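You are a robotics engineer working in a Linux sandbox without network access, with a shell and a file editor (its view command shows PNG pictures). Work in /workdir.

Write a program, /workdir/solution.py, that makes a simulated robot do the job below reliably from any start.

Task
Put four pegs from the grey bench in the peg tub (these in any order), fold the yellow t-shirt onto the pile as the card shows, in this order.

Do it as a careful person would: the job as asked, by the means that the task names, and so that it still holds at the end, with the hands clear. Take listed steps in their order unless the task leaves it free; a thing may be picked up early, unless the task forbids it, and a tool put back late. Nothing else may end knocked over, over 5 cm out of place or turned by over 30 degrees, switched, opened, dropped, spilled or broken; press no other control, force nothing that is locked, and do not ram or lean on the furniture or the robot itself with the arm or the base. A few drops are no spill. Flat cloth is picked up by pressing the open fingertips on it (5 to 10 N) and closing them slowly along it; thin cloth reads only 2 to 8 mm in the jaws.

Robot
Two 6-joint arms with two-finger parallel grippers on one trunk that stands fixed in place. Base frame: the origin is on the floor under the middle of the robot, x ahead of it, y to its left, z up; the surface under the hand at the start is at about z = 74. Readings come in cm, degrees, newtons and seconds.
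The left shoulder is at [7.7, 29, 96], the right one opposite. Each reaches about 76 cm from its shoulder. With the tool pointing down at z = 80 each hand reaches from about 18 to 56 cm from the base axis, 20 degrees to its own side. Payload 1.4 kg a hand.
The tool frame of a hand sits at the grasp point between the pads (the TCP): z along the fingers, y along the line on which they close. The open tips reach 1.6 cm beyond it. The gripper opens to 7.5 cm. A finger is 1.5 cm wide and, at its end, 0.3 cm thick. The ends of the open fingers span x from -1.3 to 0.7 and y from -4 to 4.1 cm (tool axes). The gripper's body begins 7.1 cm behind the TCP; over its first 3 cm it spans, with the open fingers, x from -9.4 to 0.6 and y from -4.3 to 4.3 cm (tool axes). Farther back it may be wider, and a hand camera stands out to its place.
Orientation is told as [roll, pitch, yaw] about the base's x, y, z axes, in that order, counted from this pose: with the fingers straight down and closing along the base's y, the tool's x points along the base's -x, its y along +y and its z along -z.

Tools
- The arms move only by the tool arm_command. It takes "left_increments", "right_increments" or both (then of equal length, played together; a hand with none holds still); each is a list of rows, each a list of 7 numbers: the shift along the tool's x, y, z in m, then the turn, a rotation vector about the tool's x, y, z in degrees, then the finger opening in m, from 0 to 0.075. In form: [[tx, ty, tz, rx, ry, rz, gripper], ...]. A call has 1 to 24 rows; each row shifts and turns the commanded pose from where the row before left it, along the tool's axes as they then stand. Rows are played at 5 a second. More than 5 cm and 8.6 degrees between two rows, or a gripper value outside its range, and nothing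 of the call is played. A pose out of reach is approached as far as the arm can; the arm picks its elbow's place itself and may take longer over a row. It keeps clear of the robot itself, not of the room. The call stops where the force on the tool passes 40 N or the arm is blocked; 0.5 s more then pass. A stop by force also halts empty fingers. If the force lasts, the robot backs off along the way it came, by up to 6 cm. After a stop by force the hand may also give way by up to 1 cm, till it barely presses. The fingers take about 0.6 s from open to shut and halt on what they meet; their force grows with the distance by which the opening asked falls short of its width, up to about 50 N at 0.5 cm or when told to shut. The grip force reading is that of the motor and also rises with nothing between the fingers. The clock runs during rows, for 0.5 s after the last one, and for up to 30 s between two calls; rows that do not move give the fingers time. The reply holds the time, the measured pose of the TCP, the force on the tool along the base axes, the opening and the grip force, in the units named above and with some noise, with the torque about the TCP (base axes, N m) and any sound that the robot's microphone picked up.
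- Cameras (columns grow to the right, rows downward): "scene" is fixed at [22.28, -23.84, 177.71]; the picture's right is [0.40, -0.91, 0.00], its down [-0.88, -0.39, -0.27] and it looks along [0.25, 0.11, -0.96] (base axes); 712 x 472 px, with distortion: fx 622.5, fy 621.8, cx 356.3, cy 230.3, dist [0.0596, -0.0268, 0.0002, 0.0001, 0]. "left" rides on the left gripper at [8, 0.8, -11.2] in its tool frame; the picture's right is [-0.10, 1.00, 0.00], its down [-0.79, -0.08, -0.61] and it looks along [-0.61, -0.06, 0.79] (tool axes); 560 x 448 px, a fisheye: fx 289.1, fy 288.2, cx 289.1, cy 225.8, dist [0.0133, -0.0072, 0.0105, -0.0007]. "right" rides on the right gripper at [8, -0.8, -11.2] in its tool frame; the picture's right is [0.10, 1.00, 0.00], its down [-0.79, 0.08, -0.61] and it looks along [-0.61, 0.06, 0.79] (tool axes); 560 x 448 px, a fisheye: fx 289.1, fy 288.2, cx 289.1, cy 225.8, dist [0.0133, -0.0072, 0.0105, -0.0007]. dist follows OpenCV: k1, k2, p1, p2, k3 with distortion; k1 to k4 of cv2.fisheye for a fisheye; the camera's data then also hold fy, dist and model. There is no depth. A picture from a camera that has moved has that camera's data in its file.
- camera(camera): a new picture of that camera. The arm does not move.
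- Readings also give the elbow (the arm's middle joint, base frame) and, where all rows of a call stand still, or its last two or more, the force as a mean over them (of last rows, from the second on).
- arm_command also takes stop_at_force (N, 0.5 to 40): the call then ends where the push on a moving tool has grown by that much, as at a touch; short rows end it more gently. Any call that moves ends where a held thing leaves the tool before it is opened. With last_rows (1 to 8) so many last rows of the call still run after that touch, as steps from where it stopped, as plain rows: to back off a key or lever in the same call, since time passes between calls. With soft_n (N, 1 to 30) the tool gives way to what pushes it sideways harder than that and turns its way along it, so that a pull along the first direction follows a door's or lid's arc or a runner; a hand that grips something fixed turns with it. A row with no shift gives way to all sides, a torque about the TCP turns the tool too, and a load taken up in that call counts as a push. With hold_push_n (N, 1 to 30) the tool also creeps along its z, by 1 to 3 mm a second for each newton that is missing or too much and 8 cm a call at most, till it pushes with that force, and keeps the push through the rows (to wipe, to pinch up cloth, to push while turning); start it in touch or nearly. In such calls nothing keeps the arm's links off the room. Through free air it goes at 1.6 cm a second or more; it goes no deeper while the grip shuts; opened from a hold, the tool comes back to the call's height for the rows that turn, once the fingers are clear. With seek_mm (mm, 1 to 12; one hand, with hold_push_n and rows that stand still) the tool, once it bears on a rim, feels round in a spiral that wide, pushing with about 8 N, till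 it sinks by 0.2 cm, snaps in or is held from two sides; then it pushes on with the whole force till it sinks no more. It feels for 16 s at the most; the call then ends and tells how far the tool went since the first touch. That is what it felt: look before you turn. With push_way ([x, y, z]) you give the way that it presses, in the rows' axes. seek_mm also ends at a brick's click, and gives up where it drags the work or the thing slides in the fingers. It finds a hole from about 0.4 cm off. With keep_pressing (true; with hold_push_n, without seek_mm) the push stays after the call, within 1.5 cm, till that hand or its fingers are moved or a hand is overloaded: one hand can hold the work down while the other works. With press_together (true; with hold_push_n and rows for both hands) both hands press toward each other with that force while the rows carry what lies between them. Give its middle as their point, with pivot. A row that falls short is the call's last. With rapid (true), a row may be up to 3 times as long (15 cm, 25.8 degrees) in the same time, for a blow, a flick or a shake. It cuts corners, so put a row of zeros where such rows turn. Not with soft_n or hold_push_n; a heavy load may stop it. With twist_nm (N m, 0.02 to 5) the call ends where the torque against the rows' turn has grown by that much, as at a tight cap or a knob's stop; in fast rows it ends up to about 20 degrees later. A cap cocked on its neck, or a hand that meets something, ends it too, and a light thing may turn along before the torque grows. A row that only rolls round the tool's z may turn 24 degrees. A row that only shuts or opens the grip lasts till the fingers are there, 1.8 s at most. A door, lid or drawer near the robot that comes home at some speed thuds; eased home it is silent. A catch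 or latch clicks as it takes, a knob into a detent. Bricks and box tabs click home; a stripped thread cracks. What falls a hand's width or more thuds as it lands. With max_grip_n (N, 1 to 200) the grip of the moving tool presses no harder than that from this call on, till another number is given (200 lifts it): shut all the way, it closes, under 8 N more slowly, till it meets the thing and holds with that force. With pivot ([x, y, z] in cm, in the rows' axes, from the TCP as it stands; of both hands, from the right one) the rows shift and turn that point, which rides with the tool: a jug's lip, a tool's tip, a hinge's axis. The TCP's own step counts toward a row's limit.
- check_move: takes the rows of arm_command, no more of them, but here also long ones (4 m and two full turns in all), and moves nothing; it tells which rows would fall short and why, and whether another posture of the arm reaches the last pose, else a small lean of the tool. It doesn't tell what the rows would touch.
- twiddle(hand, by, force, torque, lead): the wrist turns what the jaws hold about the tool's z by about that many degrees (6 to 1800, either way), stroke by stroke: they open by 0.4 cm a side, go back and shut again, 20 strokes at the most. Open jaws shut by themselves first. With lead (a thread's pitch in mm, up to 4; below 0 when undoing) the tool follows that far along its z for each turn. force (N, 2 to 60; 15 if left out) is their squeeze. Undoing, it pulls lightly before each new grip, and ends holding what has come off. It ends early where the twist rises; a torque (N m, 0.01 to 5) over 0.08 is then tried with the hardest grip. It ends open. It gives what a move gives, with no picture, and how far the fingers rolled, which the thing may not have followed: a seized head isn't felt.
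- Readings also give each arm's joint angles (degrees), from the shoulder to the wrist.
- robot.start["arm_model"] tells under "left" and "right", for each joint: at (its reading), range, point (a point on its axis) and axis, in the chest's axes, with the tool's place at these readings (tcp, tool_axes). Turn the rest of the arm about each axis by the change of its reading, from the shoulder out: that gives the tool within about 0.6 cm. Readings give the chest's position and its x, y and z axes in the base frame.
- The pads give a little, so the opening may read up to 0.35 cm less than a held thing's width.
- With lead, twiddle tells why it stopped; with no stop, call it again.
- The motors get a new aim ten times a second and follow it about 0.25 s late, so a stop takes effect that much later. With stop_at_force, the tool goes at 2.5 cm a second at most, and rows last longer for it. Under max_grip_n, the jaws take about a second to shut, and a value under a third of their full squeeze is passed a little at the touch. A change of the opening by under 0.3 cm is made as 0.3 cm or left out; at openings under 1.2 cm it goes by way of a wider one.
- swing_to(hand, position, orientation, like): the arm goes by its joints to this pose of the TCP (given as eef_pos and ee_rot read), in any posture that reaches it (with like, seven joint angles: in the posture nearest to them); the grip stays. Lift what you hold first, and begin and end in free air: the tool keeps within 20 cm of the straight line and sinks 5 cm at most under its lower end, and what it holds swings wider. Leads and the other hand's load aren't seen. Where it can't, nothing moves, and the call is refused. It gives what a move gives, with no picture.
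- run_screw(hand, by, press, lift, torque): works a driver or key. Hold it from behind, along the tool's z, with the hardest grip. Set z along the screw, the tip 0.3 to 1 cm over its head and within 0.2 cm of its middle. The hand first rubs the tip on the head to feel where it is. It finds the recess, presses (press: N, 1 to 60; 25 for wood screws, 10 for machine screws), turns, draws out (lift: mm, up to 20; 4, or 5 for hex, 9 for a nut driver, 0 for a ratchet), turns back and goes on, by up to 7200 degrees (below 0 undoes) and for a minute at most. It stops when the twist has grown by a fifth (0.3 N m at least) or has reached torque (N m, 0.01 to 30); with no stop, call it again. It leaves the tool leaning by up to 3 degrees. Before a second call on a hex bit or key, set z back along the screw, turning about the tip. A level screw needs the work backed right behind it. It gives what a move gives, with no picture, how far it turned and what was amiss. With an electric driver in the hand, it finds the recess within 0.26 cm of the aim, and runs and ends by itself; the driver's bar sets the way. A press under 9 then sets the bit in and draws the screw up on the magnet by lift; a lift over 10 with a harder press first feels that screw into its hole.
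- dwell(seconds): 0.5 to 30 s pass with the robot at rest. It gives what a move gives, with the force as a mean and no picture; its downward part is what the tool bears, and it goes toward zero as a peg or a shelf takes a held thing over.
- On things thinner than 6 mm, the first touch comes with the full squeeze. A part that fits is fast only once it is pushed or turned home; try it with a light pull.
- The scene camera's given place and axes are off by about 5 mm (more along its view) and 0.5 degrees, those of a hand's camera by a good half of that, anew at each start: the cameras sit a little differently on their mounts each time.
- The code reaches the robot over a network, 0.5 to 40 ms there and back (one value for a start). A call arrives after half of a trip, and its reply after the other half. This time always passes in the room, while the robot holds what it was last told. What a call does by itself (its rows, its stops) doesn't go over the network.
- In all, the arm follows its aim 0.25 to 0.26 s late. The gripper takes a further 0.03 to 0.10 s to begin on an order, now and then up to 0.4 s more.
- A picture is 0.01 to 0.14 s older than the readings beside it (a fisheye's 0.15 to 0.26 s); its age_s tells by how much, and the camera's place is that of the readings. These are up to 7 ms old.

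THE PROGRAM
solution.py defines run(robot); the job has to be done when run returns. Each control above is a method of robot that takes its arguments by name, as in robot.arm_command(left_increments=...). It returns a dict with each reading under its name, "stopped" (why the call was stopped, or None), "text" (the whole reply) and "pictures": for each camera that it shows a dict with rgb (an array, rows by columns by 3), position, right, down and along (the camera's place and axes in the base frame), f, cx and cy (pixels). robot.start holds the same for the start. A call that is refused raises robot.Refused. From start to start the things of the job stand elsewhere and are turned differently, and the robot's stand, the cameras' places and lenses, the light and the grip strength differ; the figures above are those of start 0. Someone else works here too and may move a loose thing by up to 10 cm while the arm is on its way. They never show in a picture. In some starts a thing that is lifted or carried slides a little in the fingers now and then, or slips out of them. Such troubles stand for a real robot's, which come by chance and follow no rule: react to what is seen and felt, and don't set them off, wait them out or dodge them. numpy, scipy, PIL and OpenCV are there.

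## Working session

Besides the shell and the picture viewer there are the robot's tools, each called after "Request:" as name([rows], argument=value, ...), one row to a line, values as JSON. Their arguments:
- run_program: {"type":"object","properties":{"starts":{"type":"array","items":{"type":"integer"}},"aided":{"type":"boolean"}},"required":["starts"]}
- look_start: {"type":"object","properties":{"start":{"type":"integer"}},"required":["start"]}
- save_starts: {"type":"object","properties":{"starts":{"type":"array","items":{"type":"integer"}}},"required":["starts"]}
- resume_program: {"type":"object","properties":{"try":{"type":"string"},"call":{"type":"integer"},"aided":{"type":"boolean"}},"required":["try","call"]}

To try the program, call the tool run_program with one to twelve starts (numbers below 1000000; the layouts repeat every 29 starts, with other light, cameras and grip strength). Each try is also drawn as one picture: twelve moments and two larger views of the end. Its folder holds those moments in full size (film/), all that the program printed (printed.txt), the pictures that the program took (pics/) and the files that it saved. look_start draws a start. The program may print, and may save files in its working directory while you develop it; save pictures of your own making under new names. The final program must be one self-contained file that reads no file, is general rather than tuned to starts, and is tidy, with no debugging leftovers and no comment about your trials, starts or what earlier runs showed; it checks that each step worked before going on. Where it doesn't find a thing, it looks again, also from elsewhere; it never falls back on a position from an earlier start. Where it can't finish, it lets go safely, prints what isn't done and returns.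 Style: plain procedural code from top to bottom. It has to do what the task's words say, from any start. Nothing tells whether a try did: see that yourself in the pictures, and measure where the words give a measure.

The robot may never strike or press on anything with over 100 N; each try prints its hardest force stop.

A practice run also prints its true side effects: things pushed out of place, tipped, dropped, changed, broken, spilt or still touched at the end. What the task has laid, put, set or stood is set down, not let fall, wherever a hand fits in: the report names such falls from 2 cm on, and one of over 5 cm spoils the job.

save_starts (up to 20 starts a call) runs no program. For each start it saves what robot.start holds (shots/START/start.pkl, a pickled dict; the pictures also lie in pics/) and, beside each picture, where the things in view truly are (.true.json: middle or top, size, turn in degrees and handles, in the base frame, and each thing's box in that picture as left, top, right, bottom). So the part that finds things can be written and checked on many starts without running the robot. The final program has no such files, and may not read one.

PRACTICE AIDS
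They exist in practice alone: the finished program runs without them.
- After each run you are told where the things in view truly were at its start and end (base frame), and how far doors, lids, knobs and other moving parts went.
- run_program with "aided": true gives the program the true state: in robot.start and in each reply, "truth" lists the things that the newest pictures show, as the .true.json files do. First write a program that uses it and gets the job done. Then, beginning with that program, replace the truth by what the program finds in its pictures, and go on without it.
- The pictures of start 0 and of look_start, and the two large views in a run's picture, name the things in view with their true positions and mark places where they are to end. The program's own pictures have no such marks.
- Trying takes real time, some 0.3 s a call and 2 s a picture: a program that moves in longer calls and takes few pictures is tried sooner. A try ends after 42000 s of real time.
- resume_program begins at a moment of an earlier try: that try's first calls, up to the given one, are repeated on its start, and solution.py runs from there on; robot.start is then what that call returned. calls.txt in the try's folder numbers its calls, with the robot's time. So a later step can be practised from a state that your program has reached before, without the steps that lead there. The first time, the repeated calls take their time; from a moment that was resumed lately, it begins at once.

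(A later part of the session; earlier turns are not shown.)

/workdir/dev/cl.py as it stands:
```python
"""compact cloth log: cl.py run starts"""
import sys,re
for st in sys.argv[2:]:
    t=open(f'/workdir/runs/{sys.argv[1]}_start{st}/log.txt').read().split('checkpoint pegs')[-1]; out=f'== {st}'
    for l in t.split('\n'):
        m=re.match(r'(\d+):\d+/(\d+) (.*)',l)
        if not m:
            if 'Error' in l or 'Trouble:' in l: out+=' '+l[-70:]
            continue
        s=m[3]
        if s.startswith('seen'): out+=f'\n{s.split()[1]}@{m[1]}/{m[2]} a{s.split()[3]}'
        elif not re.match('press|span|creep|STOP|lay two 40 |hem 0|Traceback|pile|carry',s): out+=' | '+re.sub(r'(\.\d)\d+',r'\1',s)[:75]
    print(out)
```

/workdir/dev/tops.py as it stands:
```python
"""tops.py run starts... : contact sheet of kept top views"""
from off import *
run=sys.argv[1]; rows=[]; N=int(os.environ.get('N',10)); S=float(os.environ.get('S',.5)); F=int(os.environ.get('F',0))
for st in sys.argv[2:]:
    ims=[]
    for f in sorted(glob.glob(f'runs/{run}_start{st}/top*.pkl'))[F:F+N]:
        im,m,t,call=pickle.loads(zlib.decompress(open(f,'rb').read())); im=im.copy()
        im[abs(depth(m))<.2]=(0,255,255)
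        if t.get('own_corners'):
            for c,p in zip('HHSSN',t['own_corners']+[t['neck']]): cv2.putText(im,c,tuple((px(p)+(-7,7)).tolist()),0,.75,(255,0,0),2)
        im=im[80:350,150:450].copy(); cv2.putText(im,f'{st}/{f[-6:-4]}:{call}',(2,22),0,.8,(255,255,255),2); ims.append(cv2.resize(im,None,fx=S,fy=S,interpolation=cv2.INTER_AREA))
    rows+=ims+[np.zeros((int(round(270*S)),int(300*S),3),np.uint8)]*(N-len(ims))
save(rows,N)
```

```bash
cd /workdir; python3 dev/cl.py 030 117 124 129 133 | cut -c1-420
```

```text
== 117
1@221/422 a294 | strip right [47.0,3.5] -90.0 -0.6 | shifts [0.0,0.0,0.0] | shut 0.1
2@242/736 a286 | strip right [47.0,3.5] -90.0 -0.6 | shifts [0.2,-0.5,0.0] | shut 0.4
3@263/986 a491 | pair [[47.7,4.9],[37.8,-34.3]] False | shifts [0.2,0.2,0.0] [0.0,0.0,0.0] | shut 0.4 0.7 | taut 37.5 False | lay two 37.5 [28.8,-6.0] 0.0 6.8
4@288/1442 a517 | pair [[27.7,11.0],[50.8,-15.7]] False | shifts [0.0,-0.8,0.0] [0.2,-0.2,0.0] | shut 0.7 0.3 | taut 39.8 False | lay two 39.8 [28.8,-6.0] 0.0 7.1
5@318/1976 a612 | pair [[27.8,13.6],[49.4,-12.8]] False | shifts [0.0,0.0,0.0] [0.2,-0.2,0.0] | shut 0.6 0.5 | taut 38.9 False | lay two 38.9 [28.8,-6.0] 0.0 7.0
6@348/2500 a369 | pair [[41.2,3.2],[28.5,-28.5]] False | shifts [0.0,0.0,0.0] [0.0,-0.2,0.0] | shut 0.3 0.4 | taut 42.7 False | lay two 42.7 [28.8,-6.0] 0.0 7.5
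7@385/2840 a679 | pair [[28.0,16.4],[49.0,-17.4]] False | shifts [-0.2,0.0,0.0] [0.2,0.0,0.0] | shut 0.7 0.3 | taut 46.9 False | lay two 46.9 [28.0,-1.8] 0.0 7.3
8@425/3240 a894 | hem 2.2 | face up False 181.5 True | shifts [0.8,0.2,0.0] [1.0,-0.5,0.0] | shut 0.2 0.2 | taut 32.7 False | lay two 32.7 [29.0,0.0] -5.0 6.5
9@462/3447 a1036 | pair [[27.5,-17.6],[56.7,-21.7]] False | shifts [0.0,-0.5,0.0] [0.0,-0.2,0.0] | shut 0.2 0.2 | taut 40.7 False | lay two 40.7 [28.8,-6.0] 0.0 7.3
10@502/3705 a1154 | pair [[28.1,13.0],[66.5,-6.3]] False | shifts [-0.2,0.5,0.0] [0.5,0.0,0.0] | shut 0.3 0.2 | taut 46.9 False | lay two 46.9 [28.0,-1.8] 0.0 7.3
11@536/3961 a883 | pair [[55.2,10.2],[29.8,-24.7]] False | shifts [0.5,-0.2,0.0] [0.0,0.0,0.0] | shut 0.0 0.6 | shut 0.4 0.6 | taut 44.9 False | lay two 44.9 [28.0,-1.8] 0.0 7.4
12@577/4550 a844 | hem 2.7 | face up False 174.7 True | shifts [0.8,0.0,0.0] [0.8,-0.2,0.0] | shut 0.3 0.3 | taut 28.6 True
13@610/4866 a1239 | flat [] 0 | checkpoint flat | flap right 1 2.5 14.8 8.0 10.0 0 14.2 | shifts [0.2,-0.2,0.0] | shut 0.3
14@638/4986 a1098 | edges [[-13.5,-14.2,-14.0,-14.2,-15.5,-18.2,-10.0],[7.5,8.5,10.0,11.8,20.0, | flap right 1 32 16.9 7.2 14.8 45 8.6 | shifts [0.2,0.0,0.0] | shut 0.2
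15@667/5140 a962 | edges [[-15.0,-15.5,-15.5,-15.5,-16.0,-18.8,-13.2],[6.0,7.0,8.0,8.5,8.5,8.5 | flap left -1 2.5 14.9 8.0 10.0 0 23.3 | shifts [-0.8,0.5,0.0] | shut 0.3
16@687/5262 a835 | edges [[-7.8,-9.5,-11.5,-13.8,-16.5,-19.2,-10.5],[6.0,7.0,8.0,8.5,8.8,8.2,7 | first 8.5 | flap right -1 32 18.4 7.0 18.2 45 5.8 | shifts [0.2,-0.2,0.0] | shut 0.3
17@707/5402 a655 | edges [[-7.5,-9.8,-9.2,-8.8,-8.0,-7.8,-6.2],[6.0,7.0,8.0,8.5,8.8,8.5,7.2]] | checkpoint sides | hem fold [-5.0,6.2] [[63.4,-0.4],[64.9,-11.5]] 0.0 True True | shifts [1.2,1.2,0.0] [0.8,-0.5,0.0] | shut 0.2 0.2
18@728/5576 a357 | packet [45.1,-5.8] 181.1 19.2 [[-10.0,-9.8,-9.5,-8.8,-8.2,-7.5,-6.2,-0.0],[ | checkpoint hem | dock [44.5,-28.2] 0.0 49.7 | dragged right [48.6,-72.1] [-1.3,13.9] [1.6,-1.7,0.9] | slid ('gree', [49.9, -60.4, 77.1], -91.0, None, None) ('blue', [49.7, -61.4 | dragged right [49.0,-59.6] [-2.0,13.9] [1.4,-1.9,0.8] | slid ('gree', [49.4, -48.1, 77.1], -89.0, None, None) ('blue', [49.3, -49.1 | dragged r
19@775/5832 a346 | stack ('gree', [47.2, -36.2, 77.1], -88.0, None, None) ('blue', [47.2, -37. | off [-0.3,-0.8,-3.6,-0.1,2.9] | checkpoint pile | pushed right [24.7,54.7,82.5,51.1,110.5,-67.4] 260.6 [-0.5,-14.0,-13.0,0.0,
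20@786/5869 a356 | stack ('gree', [46.3, -50.8, 77.1], -101.0, None, None) ('blue', [46.5, -50 | pushed right [4.8,54.6,82.8,51.4,110.3,-66.0] 260.6 [0.1,-14.0,8.1,0.0,0.0]
21@797/5904 a353 | stack ('gree', [44.7, -64.9, 77.1], -102.0, None, None) ('blue', [45.0, -65 | pushed right [-16.1,39.6,113.0,21.6,111.3,-105.7] 257.4 [2.2,-8.3,-11.2,0.0
22@808/5943 a329 | stack ('gree', [46.7, -73.7, 77.1], -100.0, None, None) ('blue', [47.1, -71 | pushed right [-70.7,48.2,95.0,11.8,50.0,-54.0] -9.4 [3.5,0.4,-2.0,0.0,0.0] 
23@819/5967 a329 | stack ('gree', [49.3, -73.8, 77.1], -101.0, None, None) ('blue', [49.6, -71 | rim left 0.4 [65.0,25.0] [52.3,-12.5] [3.4,70.7,41.6,60.0,98.8,-71.6]
== 124
1@210/410 a310 | strip right [37.2,-27.5] 90.0 -0.5 | shifts [-0.5,0.0,0.0] | shut 0.2
2@231/714 a361 | strip left [37.2,-27.5] 90.0 -0.5 | shifts [0.0,0.2,0.0] | shut 0.3
3@255/982 a588 | pair [[42.5,12.4],[37.0,-30.0]] False | shifts [-0.2,0.2,0.0] [-0.2,0.0,0.0] | shut 0.3 0.8 | taut 43.7 False | lay two 43.7 [25.8,1.8] 0.0 0.0
4@293/1457 a833 | pair [[53.9,12.9],[24.3,-18.0]] False | shifts [0.5,0.2,0.0] [0.0,-0.2,0.0] | shut 0.3 0.7 | taut 43.7 False | lay two 43.7 [25.8,1.8] 0.0 0.0
5@330/2021 a851 | hem 1.8 | face up False 173.8 True | shifts [0.5,0.2,0.0] [0.0,0.0,0.0] | shut 0.2 0.3 | taut 29.3 True
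6@369/2330 a1273 | flat [] 0 | checkpoint flat | flap right 1 2.5 14.3 8.0 10.0 0 21.6 | shifts [-0.2,-0.5,0.0] | shut 0.2
7@401/2456 a1134 | edges [[-15.2,-14.8,-15.0,-14.5,-18.0,-18.8,-12.8],[8.0,8.5,9.0,10.2,15.5,1 | flap right 1 32 17.0 7.2 15.0 45 11.2 | shifts [-0.2,0.5,0.0] | shut 0.4
8@422/2576 a986 | edges [[-15.5,-15.0,-15.5,-15.2,-18.8,-18.2,-14.0],[7.8,8.5,8.8,8.0,7.2,6.8 | flap left -1 2.5 15.4 8.0 10.2 0 18.9 | shifts [0.5,0.2,0.0] | shut 0.4
9@446/2743 a836 | edges [[-8.0,-8.5,-11.8,-13.5,-18.2,-18.8,-11.2],[6.8,7.8,7.8,7.5,7.0,6.5,5 | first 7.2 | flap right -1 32 18.0 8.3 14.9 45 11.3 | shifts [0.2,0.2,0.0] | shut 0.5
10@474/2908 a673 | edges [[-8.0,-8.8,-9.8,-10.0,-9.8,-9.0,-8.8],[6.8,7.8,7.8,7.5,6.8,6.0,5.0]] | checkpoint sides | hem fold [-6.1,5.8] [[66.5,8.5],[67.9,-3.4]] 0.0 True True | shifts [0.2,-0.2,0.0] [0.0,-0.2,0.0] | shut 0.3 0.3
11@495/3123 a355 | packet [47.5,1.7] 183.9 18.2 [[-9.0,-9.0,-9.2,-8.8,-8.2,-7.2,-6.8,-0.0],[8. | checkpoint hem | dock [43.8,-27.8] 0.0 27.4 | dragged right [46.2,-52.8] [-1.4,13.9] [1.0,-1.5,1.0] | slid ('gree', [46.7, -40.6, 77.1], -88.0, None, None) ('blue', [46.9, -42.2 | dragged right [45.8,-40.5] [-2.2,13.8] [-0.0,-1.9,1.2] | slid ('gree', [44.3, -28.9, 77.1], -89.0, None, None) ('blue', [44.4, -30.6 | checkpoi
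12@535/3515 a401 | stack ('gree', [44.3, -28.8, 77.1], -89.0, None, None) ('blue', [44.4, -30. | off [0.3,-0.4,1.7,0.7,4.0] | checkpoint pile | pushed right [34.9,57.6,76.9,58.5,107.9,-53.1] 267.6 [1.6,-13.9,-2.4,0.0,0.
13@546/3579 a408 | stack ('gree', [44.9, -42.4, 77.1], -96.0, None, None) ('blue', [45.2, -42. | pushed right [18.3,46.9,98.5,44.9,109.6,-61.7] 267.6 [2.9,-10.9,5.8,0.0,0.0
14@557/3636 a402 | stack ('gree', [46.6, -53.2, 77.1], -96.0, None, None) ('blue', [46.8, -53. | rim left 0.6 [45.5,41.9] [46.7,23.7] [13.4,25.9,124.4,20.0,92.3,103.2]
== 129
1@210/401 a304 | strip right [37.5,-27.0] 90.0 -0.5 | shifts [-0.2,0.0,0.0] | shut 0.2
2@226/693 a387 | strip right [37.5,-27.0] 90.0 -0.5 | shifts [0.2,0.2,0.0] | shut 0.3
3@251/916 a580 | pair [[46.2,17.1],[39.7,-28.4]] False | lay two 42.6 [26.8,-4.8] 5.0 0.2 | shifts [0.0,0.2,0.0] [0.0,0.0,0.0] | shut 0.4 0.4 | taut 47.9 False | lay two 47.9 [26.0,6.2] 0.0 0.5
4@286/1365 a821 | pair [[52.3,14.2],[25.7,-18.6]] False | shifts [0.0,0.0,0.0] [-0.2,0.0,0.0] | shut 0.4 0.6 | taut 44.3 False | lay two 44.3 [26.8,-4.8] 5.0 0.2
5@323/1983 a868 | hem 1.7 | face up False 178.4 True | shifts [0.0,0.0,0.0] [0.2,-0.2,0.0] | shut 0.3 0.3 | taut 29.7 True
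6@364/2345 a1303 | flat [] 0 | checkpoint flat | flap right 1 2.5 15.6 8.0 10.6 0 15.7 | shifts [0.0,-0.2,0.0] | shut 0.3
7@393/2476 a1138 | edges [[-14.0,-14.5,-14.8,-15.0,-17.8,-18.2,-9.8],[7.8,8.5,9.2,11.2,17.2,18 | flap right 1 32 18.2 7.2 17.3 45 16.6 | shifts [0.2,-0.2,0.0] | shut 0.3
8@423/2617 a975 | edges [[-15.0,-15.5,-15.5,-15.2,-18.0,-17.2,-12.5],[7.0,7.8,8.5,8.5,8.5,7.8 | flap left -1 2.5 14.9 8.0 10.0 0 20.2 | shifts [-0.2,0.0,0.0] | shut 0.3
9@454/2721 a820 | edges [[-8.5,-9.0,-10.2,-12.2,-16.0,-17.0,-10.0],[6.2,7.0,7.8,8.5,8.5,7.8,6 | first 8.5 | flap right -1 32 16.6 7.0 14.6 45 8.9 | shifts [0.0,0.2,0.0] | shut 0.4
10@479/2830 a663 | edges [[-8.5,-9.2,-8.8,-8.8,-8.0,-7.5,-7.2],[6.2,7.2,8.0,8.2,8.2,7.2,6.2]] | checkpoint sides | hem fold [-6.1,5.8] [[65.2,4.2],[65.4,-7.6]] 0.0 True True | shifts [-0.5,0.5,0.0] [-0.2,-0.8,0.0] | shut 0.4 0.2
11@501/3020 a358 | packet [45.0,-1.3] 176.2 18.0 [[-8.5,-8.8,-9.0,-8.8,-8.5,-7.8,-6.8,-0.0],[9 | checkpoint hem | dock [47.2,-31.2] 15.0 18.6 | dragged right [50.5,-48.7] [-2.5,13.8] [0.2,-1.3,0.9] | slid ('gree', [49.2, -36.8, 77.1], -77.0, None, None) ('blue', [49.4, -37.0 | checkpoint docked | shifts [-0.5,0.2,0.0] [-0.2,-0.2,0.0] | shut 0.4 0.6 | laid [0.1,0.3,0.3] [0.3,0.3,0.2] 0.4 0.6
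12@534/3362 a352 | stack ('gree', [49.1, -36.8, 77.1], -77.0, None, None) ('blue', [49.4, -37. | off [-0.3,-1.3,-0.3,-0.5,2.3] | checkpoint pile | pushed right [24.4,48.2,95.5,40.5,111.6,-78.8] 285.7 [2.3,-12.2,1.7,0.0,0.0
13@545/3399 a352 | stack ('gree', [51.7, -48.8, 77.1], -76.0, None, None) ('blue', [51.9, -48. | rim left 0.4 [55.8,37.2] [52.8,20.2] [7.1,40.6,98.6,31.6,93.8,111.8]
== 133
1@215/421 a307 | strip right [47.2,18.0] -90.0 -0.6 | shifts [0.0,0.0,0.0] | shut 0.2
2@233/767 a345 | strip right [47.2,18.0] -90.0 -0.6 | shifts [-0.2,0.2,0.0] | shut 0.6 | strip right [47.2,18.0] -90.0 -0.6 | shifts [-0.5,0.2,0.0] | shut 0.4
3@266/1371 a457 | pair [[45.8,18.7],[53.5,-22.0]] False | shifts [0.0,0.0,0.0] [0.0,-0.5,0.0] | shut 0.5 0.4 | taut 40.1 False | lay two 40.1 [30.0,5.0] -5.0 4.6
4@301/2007 a858 | pair [[29.2,25.5],[59.6,-3.7]] False | shifts [0.0,0.2,0.0] [0.2,-0.2,0.0] | shut 0.5 0.0 | shut 0.5 0.4 | taut 39.8 False | lay two 39.8 [30.0,5.0] -5.0 4.6
5@338/2595 a828 | hem 1.7 | face up False 177.0 True | shifts [0.5,0.0,0.0] [0.2,-0.5,0.0] | shut 0.3 0.5 | taut 26.8 True
6@380/2971 a1286 | flat [] 0 | hem 2.7 | face up True 179.0 False | strip right [46.8,18.0] -90.0 -0.6 | shifts [0.0,0.0,0.0] | shut 0.2
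7@404/3133 a433 | pair [[49.5,19.1],[47.8,-23.9]] False | shifts [0.0,0.5,0.0] [-0.2,-0.2,0.0] | shut 0.5 0.3 | taut 44.4 False | lay two 44.4 [30.0,5.0] -5.0 4.9
8@437/3421 a665 | pair [[49.9,11.7],[26.6,-17.5]] False | shifts [0.2,0.2,0.0] [0.0,0.0,0.0] | shut 0.2 0.6 | taut 41.4 False | lay two 41.4 [30.0,5.0] -5.0 4.6
9@475/3764 a885 | hem 2.2 | face up False 169.6 True | shifts [0.5,0.2,0.0] [0.2,-0.2,0.0] | shut 0.3 0.3 | taut 27.6 True
10@516/4107 a1255 | flat [] 0 | checkpoint flat | flap right 1 2.5 14.9 8.0 10.0 0 18.8 | shifts [0.0,-0.5,0.0] | shut 0.4
11@550/4296 a1094 | edges [[-14.5,-14.8,-14.5,-14.0,-16.2,-19.8,-9.0],[7.5,8.2,9.2,11.2,15.8,18 | flap left 1 32 17.7 7.2 16.3 45 15.3 | shifts [0.0,-0.2,0.0] | shut 0.2
12@571/4397 a985 | edges [[-15.0,-15.2,-15.2,-15.0,-16.5,-18.2,-13.2],[7.2,7.5,8.5,9.2,9.5,9.5 | flap left -1 2.5 15.0 8.0 10.0 0 20.3 | shifts [0.0,0.2,0.0] | shut 0.0 | shut 0.3
13@601/4608 a820 | edges [[-8.5,-8.5,-10.8,-13.0,-17.8,-17.0,-9.8],[6.0,6.8,7.2,8.0,8.5,8.5,8. | first 8.4 | flap right -1 32 16.3 7.1 13.8 45 10.3 | shifts [0.0,0.2,0.0] | shut 0.2
14@633/4738 a677 | edges [[-8.5,-8.8,-9.2,-9.8,-9.5,-8.2,-6.5],[6.2,6.8,7.5,8.0,8.8,8.5,7.8]] | checkpoint sides | hem fold [-5.3,6.1] [[66.5,6.7],[67.5,-4.6]] 0.0 True True | shifts [0.2,0.2,0.0] [0.0,-0.5,0.0] | shut 0.2 0.3
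15@655/4879 a350 | packet [47.5,0.0] 181.9 18.3 [[-9.2,-9.2,-8.8,-8.8,-8.0,-7.5,-5.8,-0.0],[9. | checkpoint hem | dock [50.5,-30.5] 25.0 29.7 | dragged right [54.6,-59.4] [-2.0,13.9] [0.3,-1.4,0.8] | slid ('gree', [53.3, -47.3, 77.1], -73.0, None, None) ('blue', [53.5, -47.7 | dragged right [52.5,-47.3] [-1.7,13.9] [-0.0,-1.5,1.0] | slid ('gree', [51.4, -35.4, 77.1], -67.0, None, None) ('blue', [51.6, -36.3 | dragged
16@706/5325 a356 | stack ('gree', [51.2, -32.0, 77.1], -67.0, None, None) ('blue', [51.4, -33. | off [0.6,-0.1,0.3,-0.0,3.2] | checkpoint pile | pushed right [29.4,50.1,91.7,39.7,112.0,-86.1] 294.2 [2.1,-13.8,-1.6,0.0,0.
17@717/5373 a366 | stack ('gree', [55.1, -45.7, 77.1], -69.0, None, None) ('blue', [54.3, -43. | pushed right [8.3,44.4,101.4,17.3,133.5,66.3] 294.2 [1.0,-13.5,-1.1,0.0,0.0
18@728/5422 a369 | stack ('gree', [60.3, -58.7, 77.1], -56.0, None, None) ('blue', [58.7, -56. <run_path>.Trouble: the pile is not back in its place
```

View /workdir/runs/030_start124/film.png

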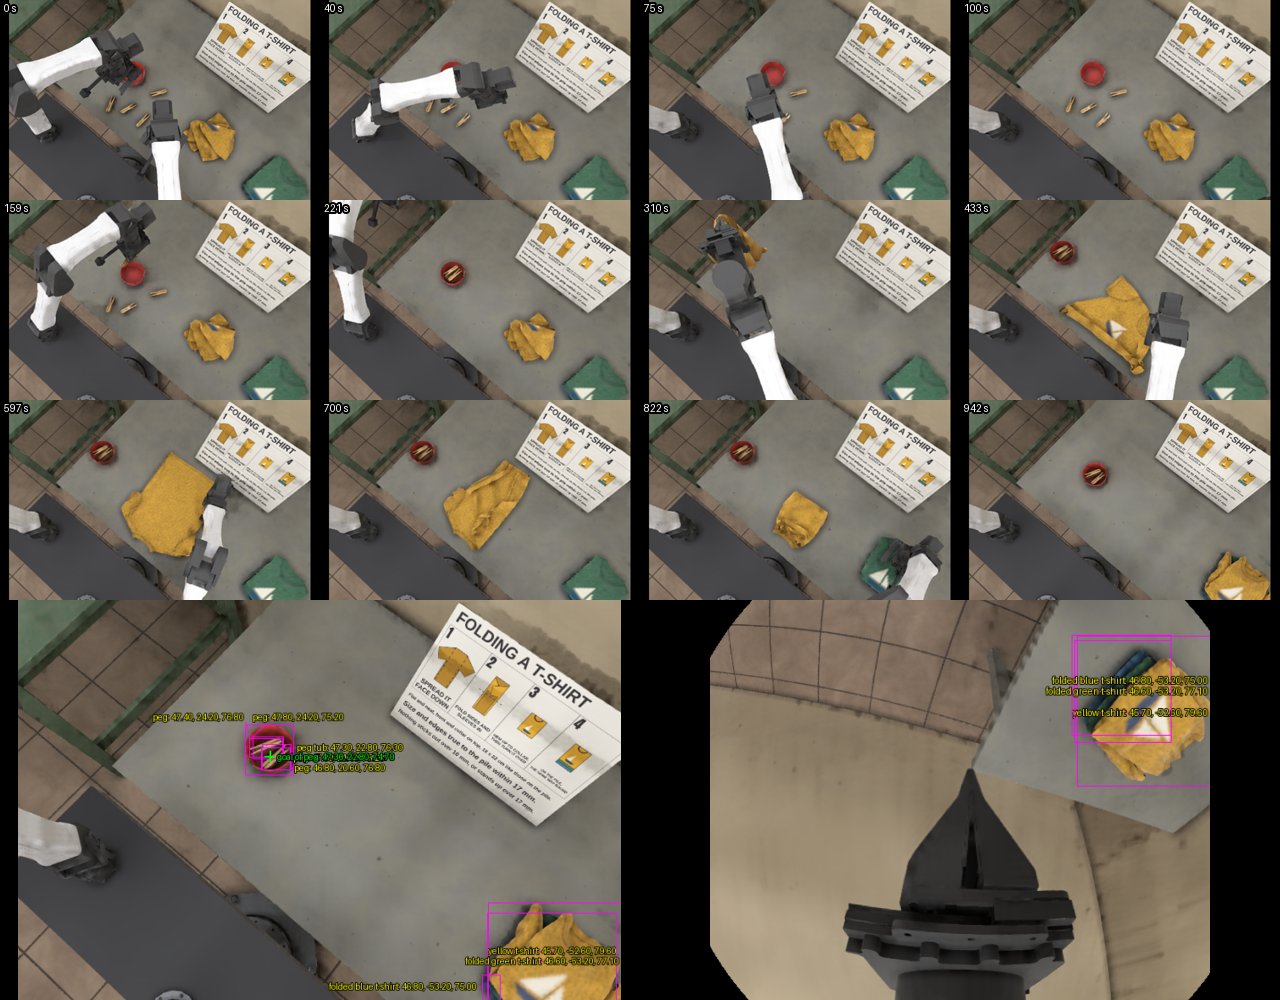

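```bash
cd /workdir; cat dev/big.py; N=11 S=.52 python3 dev/tops.py 030 116 116 117 118 121 124 127 128 129 130 133 136 144 ; python3 - <<'E'
import cv2
im=cv2.imread('/workdir/tmp/s.png'); cv2.imwrite('/workdir/tmp/s.png',im[140:]); print(im.shape)
E
```

```text
"""big.py run start [first n] : kept top views, enlarged round the shirt"""
from off import *
run,st=sys.argv[1:3]; F=int(sys.argv[3]) if len(sys.argv)>3 else 0; N=int(sys.argv[4]) if len(sys.argv)>4 else 6
H=int(os.environ.get('H',110)); Z=float(os.environ.get('Z',2)); ims=[]
for f in sorted(glob.glob(f'runs/{run}_start{st}/top*.pkl'))[F:F+N]:
    im,m,t,call=pickle.loads(zlib.decompress(open(f,'rb').read())); r,c=np.argwhere(m).mean(0).astype(int)
    im=np.pad(im,((H,H),(H,H),(0,0)))[r:r+2*H,c:c+2*H]; im=cv2.resize(im,None,fx=Z,fy=Z,interpolation=cv2.INTER_CUBIC)
    if t.get('own_corners'):
        for ch,p in zip('HHSSN',t['own_corners']+[t['neck']]):
            q=((px(p)-(c-H,r-H))*Z).astype(int); cv2.circle(im,tuple(q.tolist()),2,(255,0,0),-1); cv2.putText(im,ch,tuple((q+3).tolist()),0,.4,(255,0,0),1)
    cv2.putText(im,f"{f[-6:-4]}:{call} z{t.get('top_z')}",(2,18),0,.6,(255,255,255),2); ims.append(im)
save(ims,min(len(ims),int(os.environ.get('C',3))))
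(1820, 1716, 3)
```

View /workdir/tmp/s.png

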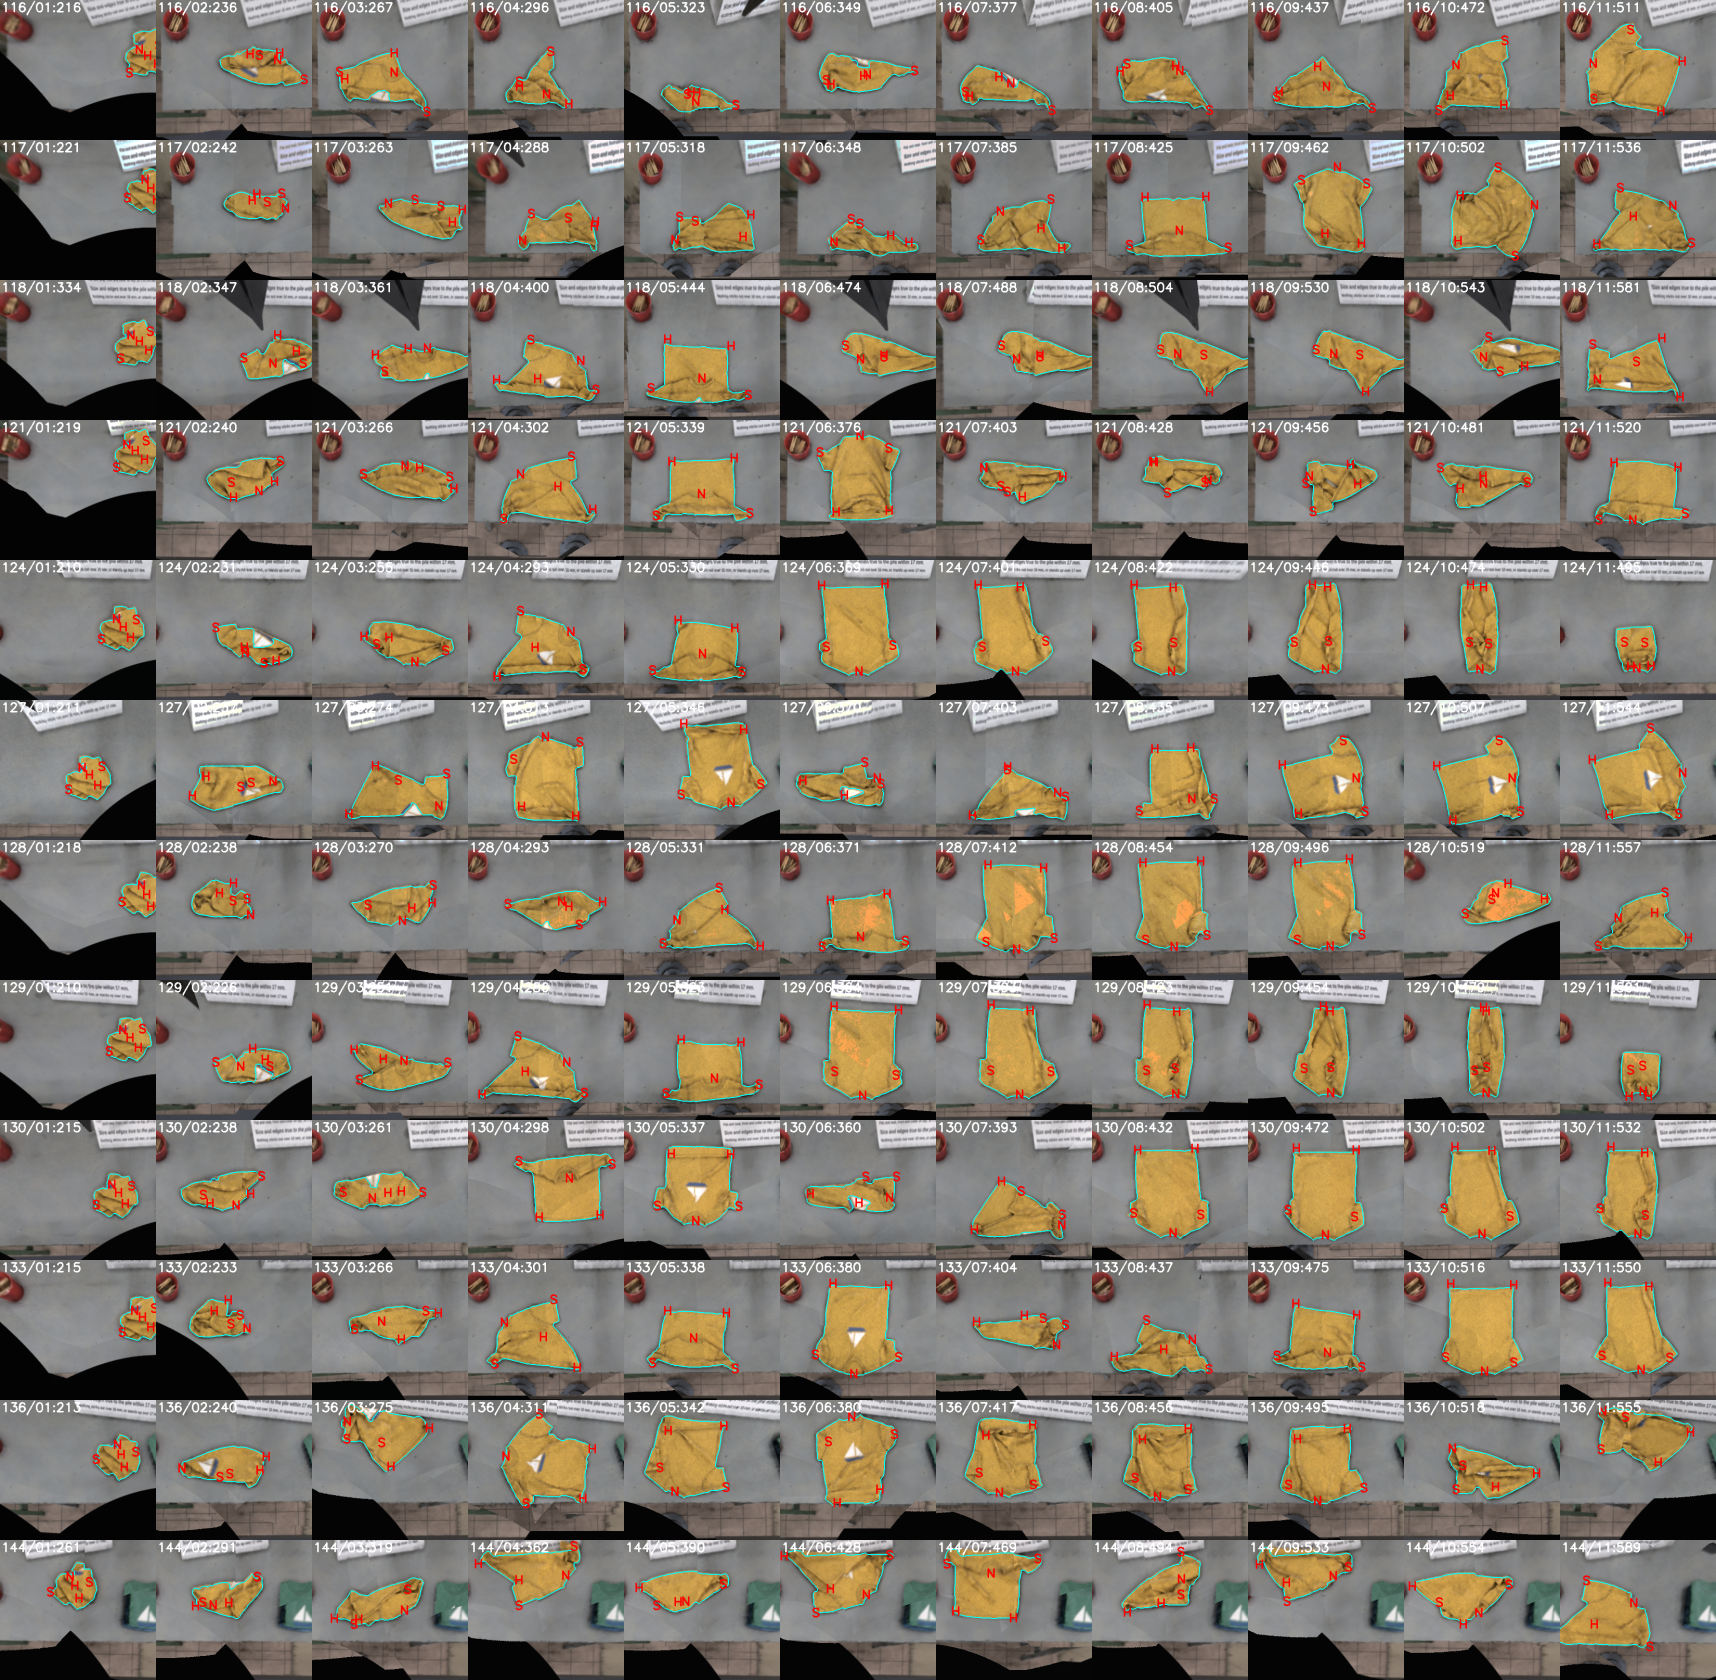

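```bash
cd /workdir; python3 dev/cl.py 030 116 118 121 127 128 | sed -E 's/ \| shifts[^|]*//g; s/\| lay two [0-9.]+ /| L/g' | cut -c1-230
```

```text
== 116
1@216/406 a315 | strip right [48.2,4.5] -90.0 -0.6| shut 0.2
2@236/667 a460 | pair [[51.2,6.6],[42.0,-32.9]] False| shut 0.3 0.3 | taut 38.7 False | L[31.2,2.5] -5.0 8.8
3@267/1121 a611 | pair [[31.9,19.8],[54.9,-1.7]] False| shut 0.3 0.1 | taut 32.7 False | L[31.2,2.5] -5.0 8.4
4@296/1470 a397 | pair [[31.4,18.2],[56.1,-2.2]] False| shut 0.3 0.4 | taut 35.8 False | L[31.2,2.5] -5.0 8.5
5@323/2035 a269 | strip left [47.0,-23.5] 90.0 -0.4| shut 0.4
6@349/2240 a494 | pair [[36.4,13.2],[46.5,-27.0]] False| shut 0.5 0.4 | taut 38.0 False | L[31.2,2.5] -5.0 8.7
7@377/2639 a449 | pair [[48.2,17.5],[28.1,-17.0]] False| shut 0.2 0.4 | taut 39.8 False | L[31.2,2.5] -5.0 9.2
8@405/2958 a688 | pair [[49.8,21.5],[27.8,-17.9]] False | L[31.2,2.5] -5.0 9.3| shut 0.6 0.4 | taut 43.0 False | L[31.2,2.5] -5.0 9.4
9@437/3331 a615 | face up False 218.2 True| shut 0.5 0.5 | taut 33.5 False | L[31.2,2.5] -5.0 8.7
10@472/3673 a818 | hem 1.6 | face up False 93.0 True| shut 0.3 0.3 | taut 38.6 False | L[31.2,2.5] -5.0 8.8
11@511/3955 a1257 | hem 1.3 | face up False 70.6 True| shut 0.2 0.4 | trouble stopped in row 5 (left hand): the arm was blocked (arm near the oth | strip right [48.2,4.5] -90.0 -0.6
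12@543/4300 a546 | pair [[51.0,5.2],[51.5,-35.2]] False| shut 0.2 0.6 | taut 44.4 False | L[31.2,2.5] -5.0 9.4
13@581/4733 a886 | pair [[59.1,8.5],[26.3,-19.2]] False| shut 0.3 0.3 | taut 42.7 False | L[31.2,2.5] -5.0 9.4
14@619/5025 a958 | hem 2.4 | face up True 178.0 False | strip right [45.5,3.5] -90.0 -0.6| shut 0.3
15@644/5311 a434 | strip right [48.2,4.5] -90.0 -0.6| shut 0.6 | strip right [48.2,4.5] -90.0 -0.6| shut 0.4
16@677/5645 a479 | strip right [48.2,4.5] -90.0 -0.6| shut 0.4
17@702/5791 a414 | pair [[46.7,4.2],[55.5,-36.1]] False| shut 0.7 0.5 | taut 46.1 False | L[31.2,2.5] -5.0 9.7
18@741/6103 a890 | pair [[59.9,10.0],[26.5,-18.4]] False| shut 0.4 0.8 | taut 40.8 False | L[31.2,2.5] -5.0 9.2
19@778/6285 a996 | hem 2.4 | face up True 179.6 False | strip right [45.5,3.5] -90.0 -0.6| shut 0.3
20@805/6467 a458 | strip right [48.2,4.5] -90.0 -0.6| shut 0.4
21@827/6637 a440 | pair [[47.0,3.9],[47.2,-45.3]] False | L[31.2,2.5] -5.0 9.7| shut 0.4 0.7 | taut 47.1 False | L[31.2,2.5] -5.0 9.7
22@862/6851 a815 | pair [[34.5,26.8],[54.4,-9.5]] False| shut 0.4 0.3 | taut 39.8 False | L[31.2,2.5] -5.0 9.2
23@895/7068 a747 | hem 2.0 | face up False 184.0 True| shut 0.2 0.4 | taut 28.3 True
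24@934/7282 a1343 | flat [] 0 | hem 1.6 | face up True 178.7 False | strip right [45.5,3.5] -90.0 -0.6| shut 0.2
25@962/7371 a440 | pair [[48.4,3.9],[47.8,-42.0]] False | L[31.2,2.5] -5.0 9.3| shut 0.4 0.4 | taut 49.7 False | L[31.2,2.5] -5.0 9.9     if time.time() - T0 > LIMIT: raise TimeoutError TimeoutError
== 118
1@334/568 a307 | strip right [41.2,-38.0] 90.0 -0.6| shut 0.5
2@347/979 a426 | strip right [41.2,-38.0] 90.0 -0.6| shut 0.3
3@361/1191 a537 | pair [[42.5,7.1],[43.7,-39.4]] False | L[25.8,3.0] 0.0 0.1| shut 0.2 0.4 | taut 50.7 False | L[25.8,3.0] 0.0 0.1
4@400/1594 a755 | pair [[50.6,9.0],[26.7,-23.8]] False| shut 0.0 0.4 | shut 0.5 0.4 | taut 46.2 False | L[25.8,3.0] 0.0 0.1
5@444/2216 a854 | hem 2.9 | face up False 175.6 True| shut 0.0 0.3 | shut 0.5 0.3 | taut 30.4 False | L[25.8,3.0] 0.0 0.1 | trouble stopped in row 11 (left hand): the arm was blocked; the commanded p | trouble letting go stopped i
6@474/2726 a542 | pair [[46.3,7.3],[42.0,-39.2]] False | L[25.8,3.0] 0.0 0.1 | trouble stopped in row 5 (left hand): the force on the tool passed its limi
7@488/2749 a557 | strip right [41.2,-38.0] 90.0 -0.6| shut 0.3
8@504/2930 a589 | pair [[43.8,5.4],[42.5,-38.9]] False | L[25.8,3.0] 0.0 0.1| trouble stopped in row 3 (left hand): the force on the tool passed its limi
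9@530/2985 a598 | strip right [41.2,-38.0] 90.0 -0.6| shut 0.3
10@543/3160 a504 | pair [[46.0,4.9],[39.4,-39.7]] False | L[25.8,3.0] 0.0 0.1| shut 0.2 0.6 | taut 43.5 False | L[25.8,3.0] 0.0 0.1
11@581/3440 a757 | hem 1.1 | face up True 110.8 False | strip right [46.2,9.8] -90.0 -0.6| shut 0.0 | shut 0.0 | trouble stopped in row 2 (right hand): the force on the tool passed its lim
12@616/3614 a780 | face up True 115.1 False | strip right [46.2,9.8] -90.0 -0.6| trouble stopped in row 4 (right hand): the force on the tool passed its lim
13@639/3675 a782 | face up True 115.5 False | strip right [46.2,9.8] -90.0 -0.6| shut 0.2
14@660/3812 a461 | strip right [41.2,-38.0] 90.0 -0.6| shut 0.6
15@674/4129 a540 | pair [[47.5,5.6],[44.2,-39.0]] False | L[25.8,3.0] 0.0 0.1| shut 0.0 0.4 | shut 0.0 0.4 | shut 0.4 0.4 | taut 43.7 False | L[25.8,3.0] 0.0 0.1
16@717/4586 a746 | pair [[50.2,15.2],[23.3,-17.7]] False| shut 0.0 0.8 | shut 0.0 0.8 | shut 0.3 0.8 | taut 43.0 False | L[25.8,3.0] 0.0 0.1
17@760/5233 a859 | hem 2.0 | face up False 170.3 True| shut 0.0 0.3 | shut 0.0 0.3 | shut 0.4 0.3 | taut 26.8 True
18@810/5642 a1318 | flat [] 0 | checkpoint flat | flap right 1 2.5 15.6 8.0 10.6 0 18.5| shut 0.3
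19@841/5737 a1171 | edges [[-14.0,-14.8,-14.8,-15.0,-19.2,-18.8,-12.8],[7.8,8.5,9.8,11.8,17.2,1 | flap right 1 32 18.0 7.2 17.0 45 12.7| shut 0.4
20@867/5845 a972 | edges [[-14.5,-15.2,-15.2,-15.2,-19.5,-18.0,-12.0],[6.8,8.0,8.5,8.5,7.5,7.2 | flap left -1 2.5 14.7 8.0 10.0 0 20.4| shut 0.0 | shut 0.0 | shut 0.3
21@900/5944 a762 | edges [[-6.5,-7.0,-9.8,-11.8,-16.8,-17.0,-9.5],[5.2,6.8,7.5,7.5,6.5,6.2,6.5 | first 7.1 | flap right -1 32 15.7 8.4 10.0 45 4.0| shut 0.2
22@926/6038 a664 | edges [[-6.2,-7.0,-9.5,-10.5,-12.8,-9.2,-8.0],[5.2,6.8,7.5,7.5,6.5,6.2,6.0] | checkpoint sides | hem fold [-5.5,3.4] [[65.2,4.6],[66.0,-4.3]] 0.0 False False | trouble the hem fold is out of reach <run_path>.Tro
== 121
1@219/414 a320 | strip right [51.2,11.8] -90.0 -0.6| shut 0.2
2@240/690 a465 | strip right [51.2,11.8] -90.0 -0.6| shut 0.2
3@266/940 a544 | pair [[53.5,13.8],[46.0,-30.3]] False | L[34.0,-1.5] 0.0 14.4| shut 0.7 0.6 | taut 43.0 False | L[34.0,-1.5] 0.0 14.4
4@302/1401 a877 | pair [[30.9,19.5],[61.2,-13.2]] False | L[34.0,-1.5] 0.0 14.4| shut 0.7 0.3 | taut 45.8 False | L[34.0,-1.5] 0.0 14.5
5@339/1910 a870 | hem 2.7 | face up False 181.5 True| shut 0.2 0.3 | taut 30.2 False | L[34.0,-1.5] 0.0 14.3 | trouble a move fell short
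6@376/2242 a1170 | hem 1.6 | face up False 2.4 False | strip left [50.0,-21.0] 95.0 -0.2| shut 0.4
7@403/2463 a498 | strip left [50.0,-21.0] 95.0 -0.2| shut 0.4
8@428/2733 a436 | strip left [50.0,-21.0] 95.0 -0.2| shut 0.5
9@456/2970 a511 | strip left [50.0,-21.0] 95.0 -0.2| shut 0.3
10@481/3164 a549 | pair [[55.0,19.7],[48.6,-21.8]] False| shut 0.4 0.3 | taut 44.7 False | L[34.0,-1.5] 0.0 14.3 | trouble a move fell short
11@520/3482 a895 | face up False 173.6 True| shut 0.6 0.2 | taut 32.2 False | L[34.0,-1.5] 0.0 14.4
12@558/3778 a1220 | hem 1.7 | face up False -1.3 True| shut 0.6 0.3 | taut 32.4 False | L[34.0,-1.5] 0.0 14.4 | trouble a move fell short
13@598/4164 a1181 | hem 2.2 | face up False 0.9 False | strip left [50.0,-21.0] 95.0 -0.2| shut 0.7 | strip right [51.2,11.8] -90.0 -0.6| shut 0.0 | trouble stopped in row 4 (right hand): the force on the tool passed its lim
14@633/4401 a1170 | hem 2.5 | face up False -2.3 False | strip left [50.0,-21.0] 95.0 -0.2| shut 0.8 | strip right [51.2,11.8] -90.0 -0.6| shut 0.4
15@667/4817 a558 | face up False 187.9 True| shut 0.2 0.3 | trouble the cloth slipped | trouble letting go stopped in row 13 (left hand): the force on the tool pas <run_path>.Trouble: a move fell short
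== 127
1@211/421 a297 | strip right [38.0,-23.8] 90.0 -0.5| shut 0.2
2@237/713 a671 | pair [[32.5,20.8],[36.3,-22.5]] False| shut 0.2 0.6 | taut 45.5 False | L[25.2,-1.8] 0.0 0.0
3@274/1155 a821 | face up False 242.9 True| shut 0.7 0.2 | taut 31.6 False | L[25.2,-1.8] 0.0 0.0
4@313/1573 a1173 | hem 1.2 | face up False -3.0 True| shut 0.7 0.3 | taut 29.1 True
5@346/2003 a1244 | flat [[2.0,14.0],[4.0,14.0],[6.0,14.0],[39.0,-6.0]] 0 | hem 2.0 | face up True 183.5 False | strip right [39.8,27.5] -90.0 -0.6| shut 0.3
6@370/2177 a503 | pair [[44.0,28.2],[30.3,-10.9]] False| shut 0.7 0.7 | taut 43.2 False | L[25.2,-1.8] 0.0 0.0
7@403/2568 a653 | pair [[46.9,2.5],[23.1,-24.0]] False| shut 0.4 0.8 | taut 33.6 False | L[25.2,-1.8] 0.0 0.0
8@435/2917 a891 | pair [[57.2,-10.0],[31.7,-21.6]] False| shut 0.4 0.5 | taut 32.0 False | L[25.2,-1.8] 0.0 0.0
9@473/3331 a1075 | hem 2.2 | face up True -76.6 True| shut 0.3 0.2 | trouble the hands cannot take the cloth that way
10@507/3436 a1134 | hem 2.2 | face up True 7.2 True| shut 0.5 0.3 | taut 34.1 False | L[25.2,-1.8] 0.0 0.0
11@544/3785 a1253 | hem 1.8 | face up True -73.0 True| shut 0.4 0.3 | taut 28.8 True
12@583/4183 a1234 | flat [[2.0,14.0],[4.0,14.0],[6.0,14.0],[39.0,6.0],[39.0,-6.0]] 0 | hem 2.0 | face up False 186.4 True| shut 0.3 0.4 | taut 29.3 True
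13@622/4636 a1207 | flat [[39.0,-6.0]] 0 | hem 2.0 | face up False 185.4 True| shut 0.4 0.2 | taut 27.7 True
14@651/4892 a1188 | flat [[34.0,-14.0],[38.5,0.0],[39.0,6.0]] 0 | hem 1.7 | face up False 186.7 True | strip right [38.8,-23.8] 90.0 -0.5| shut 0.3
15@672/5038 a651 | pair [[51.4,16.5],[36.8,-24.4]] False| shut 0.3 0.3 | taut 41.0 False | L[25.2,-1.8] 0.0 0.0
16@701/5355 a751 | pair [[24.5,19.0],[46.3,-16.2]] False| shut 0.4 0.3 | taut 39.0 False | L[25.2,-1.8] 0.0 0.0
17@738/5628 a978 | hem 2.7 | face up False 97.1 True| shut 0.2 0.3 | taut 31.9 False | L[25.2,-1.8] 0.0 0.0
18@772/5836 a1161 | hem 1.6 | face up False -0.4 True| shut 0.3 0.2 | taut 28.9 True
19@810/6077 a1118 | flat [[2.0,-14.0],[4.0,-14.0],[30.0,-14.0],[32.0,-14.0],[34.0,-14.0],[32.0, | face up True 252.9 False | strip right [39.8,27.5] -90.0 -0.6| shut 0.4
20@835/6186 a518 | pair [[40.8,30.1],[25.8,-12.5]] False | L[25.2,-1.8] 0.0 0.0| shut 0.3 0.6 | taut 46.1 False | L[25.2,-1.8] 0.0 0.0
21@869/6494 a866 | pair [[50.9,9.0],[22.4,-25.2]] False| shut 0.3 0.5 | taut 42.2 False | L[25.2,-1.8] 0.0 0.0
22@902/6707 a900 | hem 2.5 | face up False 177.2 True| shut 0.3 0.5 | taut 28.6 True
23@933/6910 a1327 | flat [] 0 | hem 2.7 | face up True 184.7 False | strip right [39.8,27.5] -90.0 -0.6| shut 0.0 | shut 0.4
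24@962/7065 a389 | pair [[41.7,30.6],[39.0,-15.0]] False | L[25.2,-1.8] 0.0 0.0| shut 0.4 0.5 | taut 40.4 False | L[25.2,-1.8] 0.0 0.0
25@994/7282 a638 | face up False 175.9 True| shut 0.2 0.4 | taut 32.7 False | L[25.2,-1.8] 0.0 0.0
26@1031/7477 a1164 | face up True 269.1 True| shut 0.5 0.2 | trouble the hands cannot take the cloth that way <run_path>.Trouble: the hands cannot take the cloth that way     if time.time() - T0 > LIMIT: raise TimeoutError Timeout
== 128
1@218/415 a298 | strip right [47.2,17.2] -90.0 -0.6| shut 0.3
2@238/838 a364 | strip right [47.2,17.2] -90.0 -0.6| shut 0.7 | strip right [47.2,17.2] -90.0 -0.6| shut 0.2
3@270/1263 a504 | strip right [47.2,17.2] -90.0 -0.6| shut 0.5
4@293/1539 a504 | pair [[48.5,19.1],[48.3,-26.5]] False | L[29.5,-2.5] 0.0 5.7| shut 0.6 0.5 | taut 46.0 False | L[29.5,-2.5] 0.0 5.7
5@331/2016 a736 | pair [[29.5,19.1],[56.7,-7.7]] False| shut 0.5 0.3 | taut 41.5 False | L[29.5,-2.5] 0.0 5.7
6@371/2379 a801 | hem 1.2 | face up False 188.4 True| shut 0.2 0.3 | taut 29.0 True
7@412/2681 a1205 | flat [[2.0,14.0]] 0 | hem 2.0 | face up False 177.9 True| shut 0.4 0.3 | taut 26.4 True
8@454/3048 a1180 | flat [[32.0,16.3]] 0 | hem 2.0 | face up False 181.4 True| shut 0.3 0.2 | taut 26.4 True
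9@496/3365 a1180 | flat [[2.0,-14.0],[24.0,-14.0],[2.0,14.0],[4.0,14.0],[24.0,14.0],[32.0,16.3 | hem 1.3 | face up False 186.0 True | strip right [51.8,-32.8] 90.0 -0.6| shut 0.2
10@519/3512 a518 | pair [[45.0,9.3],[53.2,-32.1]] False| shut 0.5 0.4 | taut 41.0 False | L[29.5,-2.5] 0.0 5.7
11@557/3839 a709 | pair [[30.0,19.7],[54.4,-12.5]] False| shut 0.6 0.0 | shut 0.6 0.4 | taut 41.6 False | L[29.5,-2.5] 0.0 5.7
12@599/4398 a845 | hem 2.2 | face up False 191.1 True| shut 0.3 0.2 | taut 29.0 True
13@641/4791 a1180 | flat [[2.0,-14.0],[4.0,-14.0],[6.0,-14.0],[8.0,-14.0],[10.0,-14.0],[12.0,-1 | hem 2.2 | face up False 179.2 True| shut 0.2 0.2 | taut 23.5 True
14@682/5078 a1080 | flat [[2.0,-14.0],[4.0,-14.0],[6.0,-14.0],[8.0,-14.0],[10.0,-14.0],[12.0,-1 | pair [[69.2,11.7],[27.6,3.2]] False| shut 0.5 0.3 | taut 36.1 False | L[29.5,-2.5] 0.0 5.7
15@719/5383 a888 | pair [[56.8,-15.2],[27.4,-20.2]] False| shut 0.3 0.4 | trouble the hands cannot take the cloth that way
16@753/5593 a893 | strip right [47.2,17.2] -90.0 -0.6| shut 0.6 | strip left [41.8,30.8] -90.0 -0.5| shut 0.2
17@789/5852 a492 | strip right [47.2,17.2] -90.0 -0.6| shut 0.6
18@811/6036 a537 | strip right [47.2,17.2] -90.0 -0.6| shut 0.2
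19@838/6188 a531 | pair [[47.0,18.3],[51.2,-23.1]] False| shut 0.2 0.6 | taut 48.5 False | L[29.5,-2.5] 0.0 5.6
20@874/6459 a807 | pair [[55.7,7.9],[29.0,-28.2]] False | L[29.5,-2.5] 0.0 5.6| shut 0.3 0.5 | taut 42.2 False | L[29.5,-2.5] 0.0 5.7
21@913/6759 a759 | hem 2.7 | face up False 178.6 True| shut 0.2 0.4 | taut 29.9 False | L[29.5,-2.5] 0.0 5.9
22@950/6952 a1038 | hem 2.5 | face up False -1.9 True| shut 0.7 0.8 | taut 26.1 True
23@989/7201 a1163 | flat [[2.0,-14.0],[6.0,-14.0],[8.0,-14.0],[10.0,-14.0],[12.0,-14.0],[14.0,- | hem 1.3 | face up True 184.1 False | strip right [48.5,16.2] -90.0 -0.6| shut 0.4
24@1013/7303 a404 | strip right [47.2,17.2] -90.0 -0.6| shut 0.3
25@1039/7424 a521 | strip right [47.2,17.2] -90.0 -0.6| shut 0.2     if time.time() - T0 > LIMIT: raise TimeoutError TimeoutError
```

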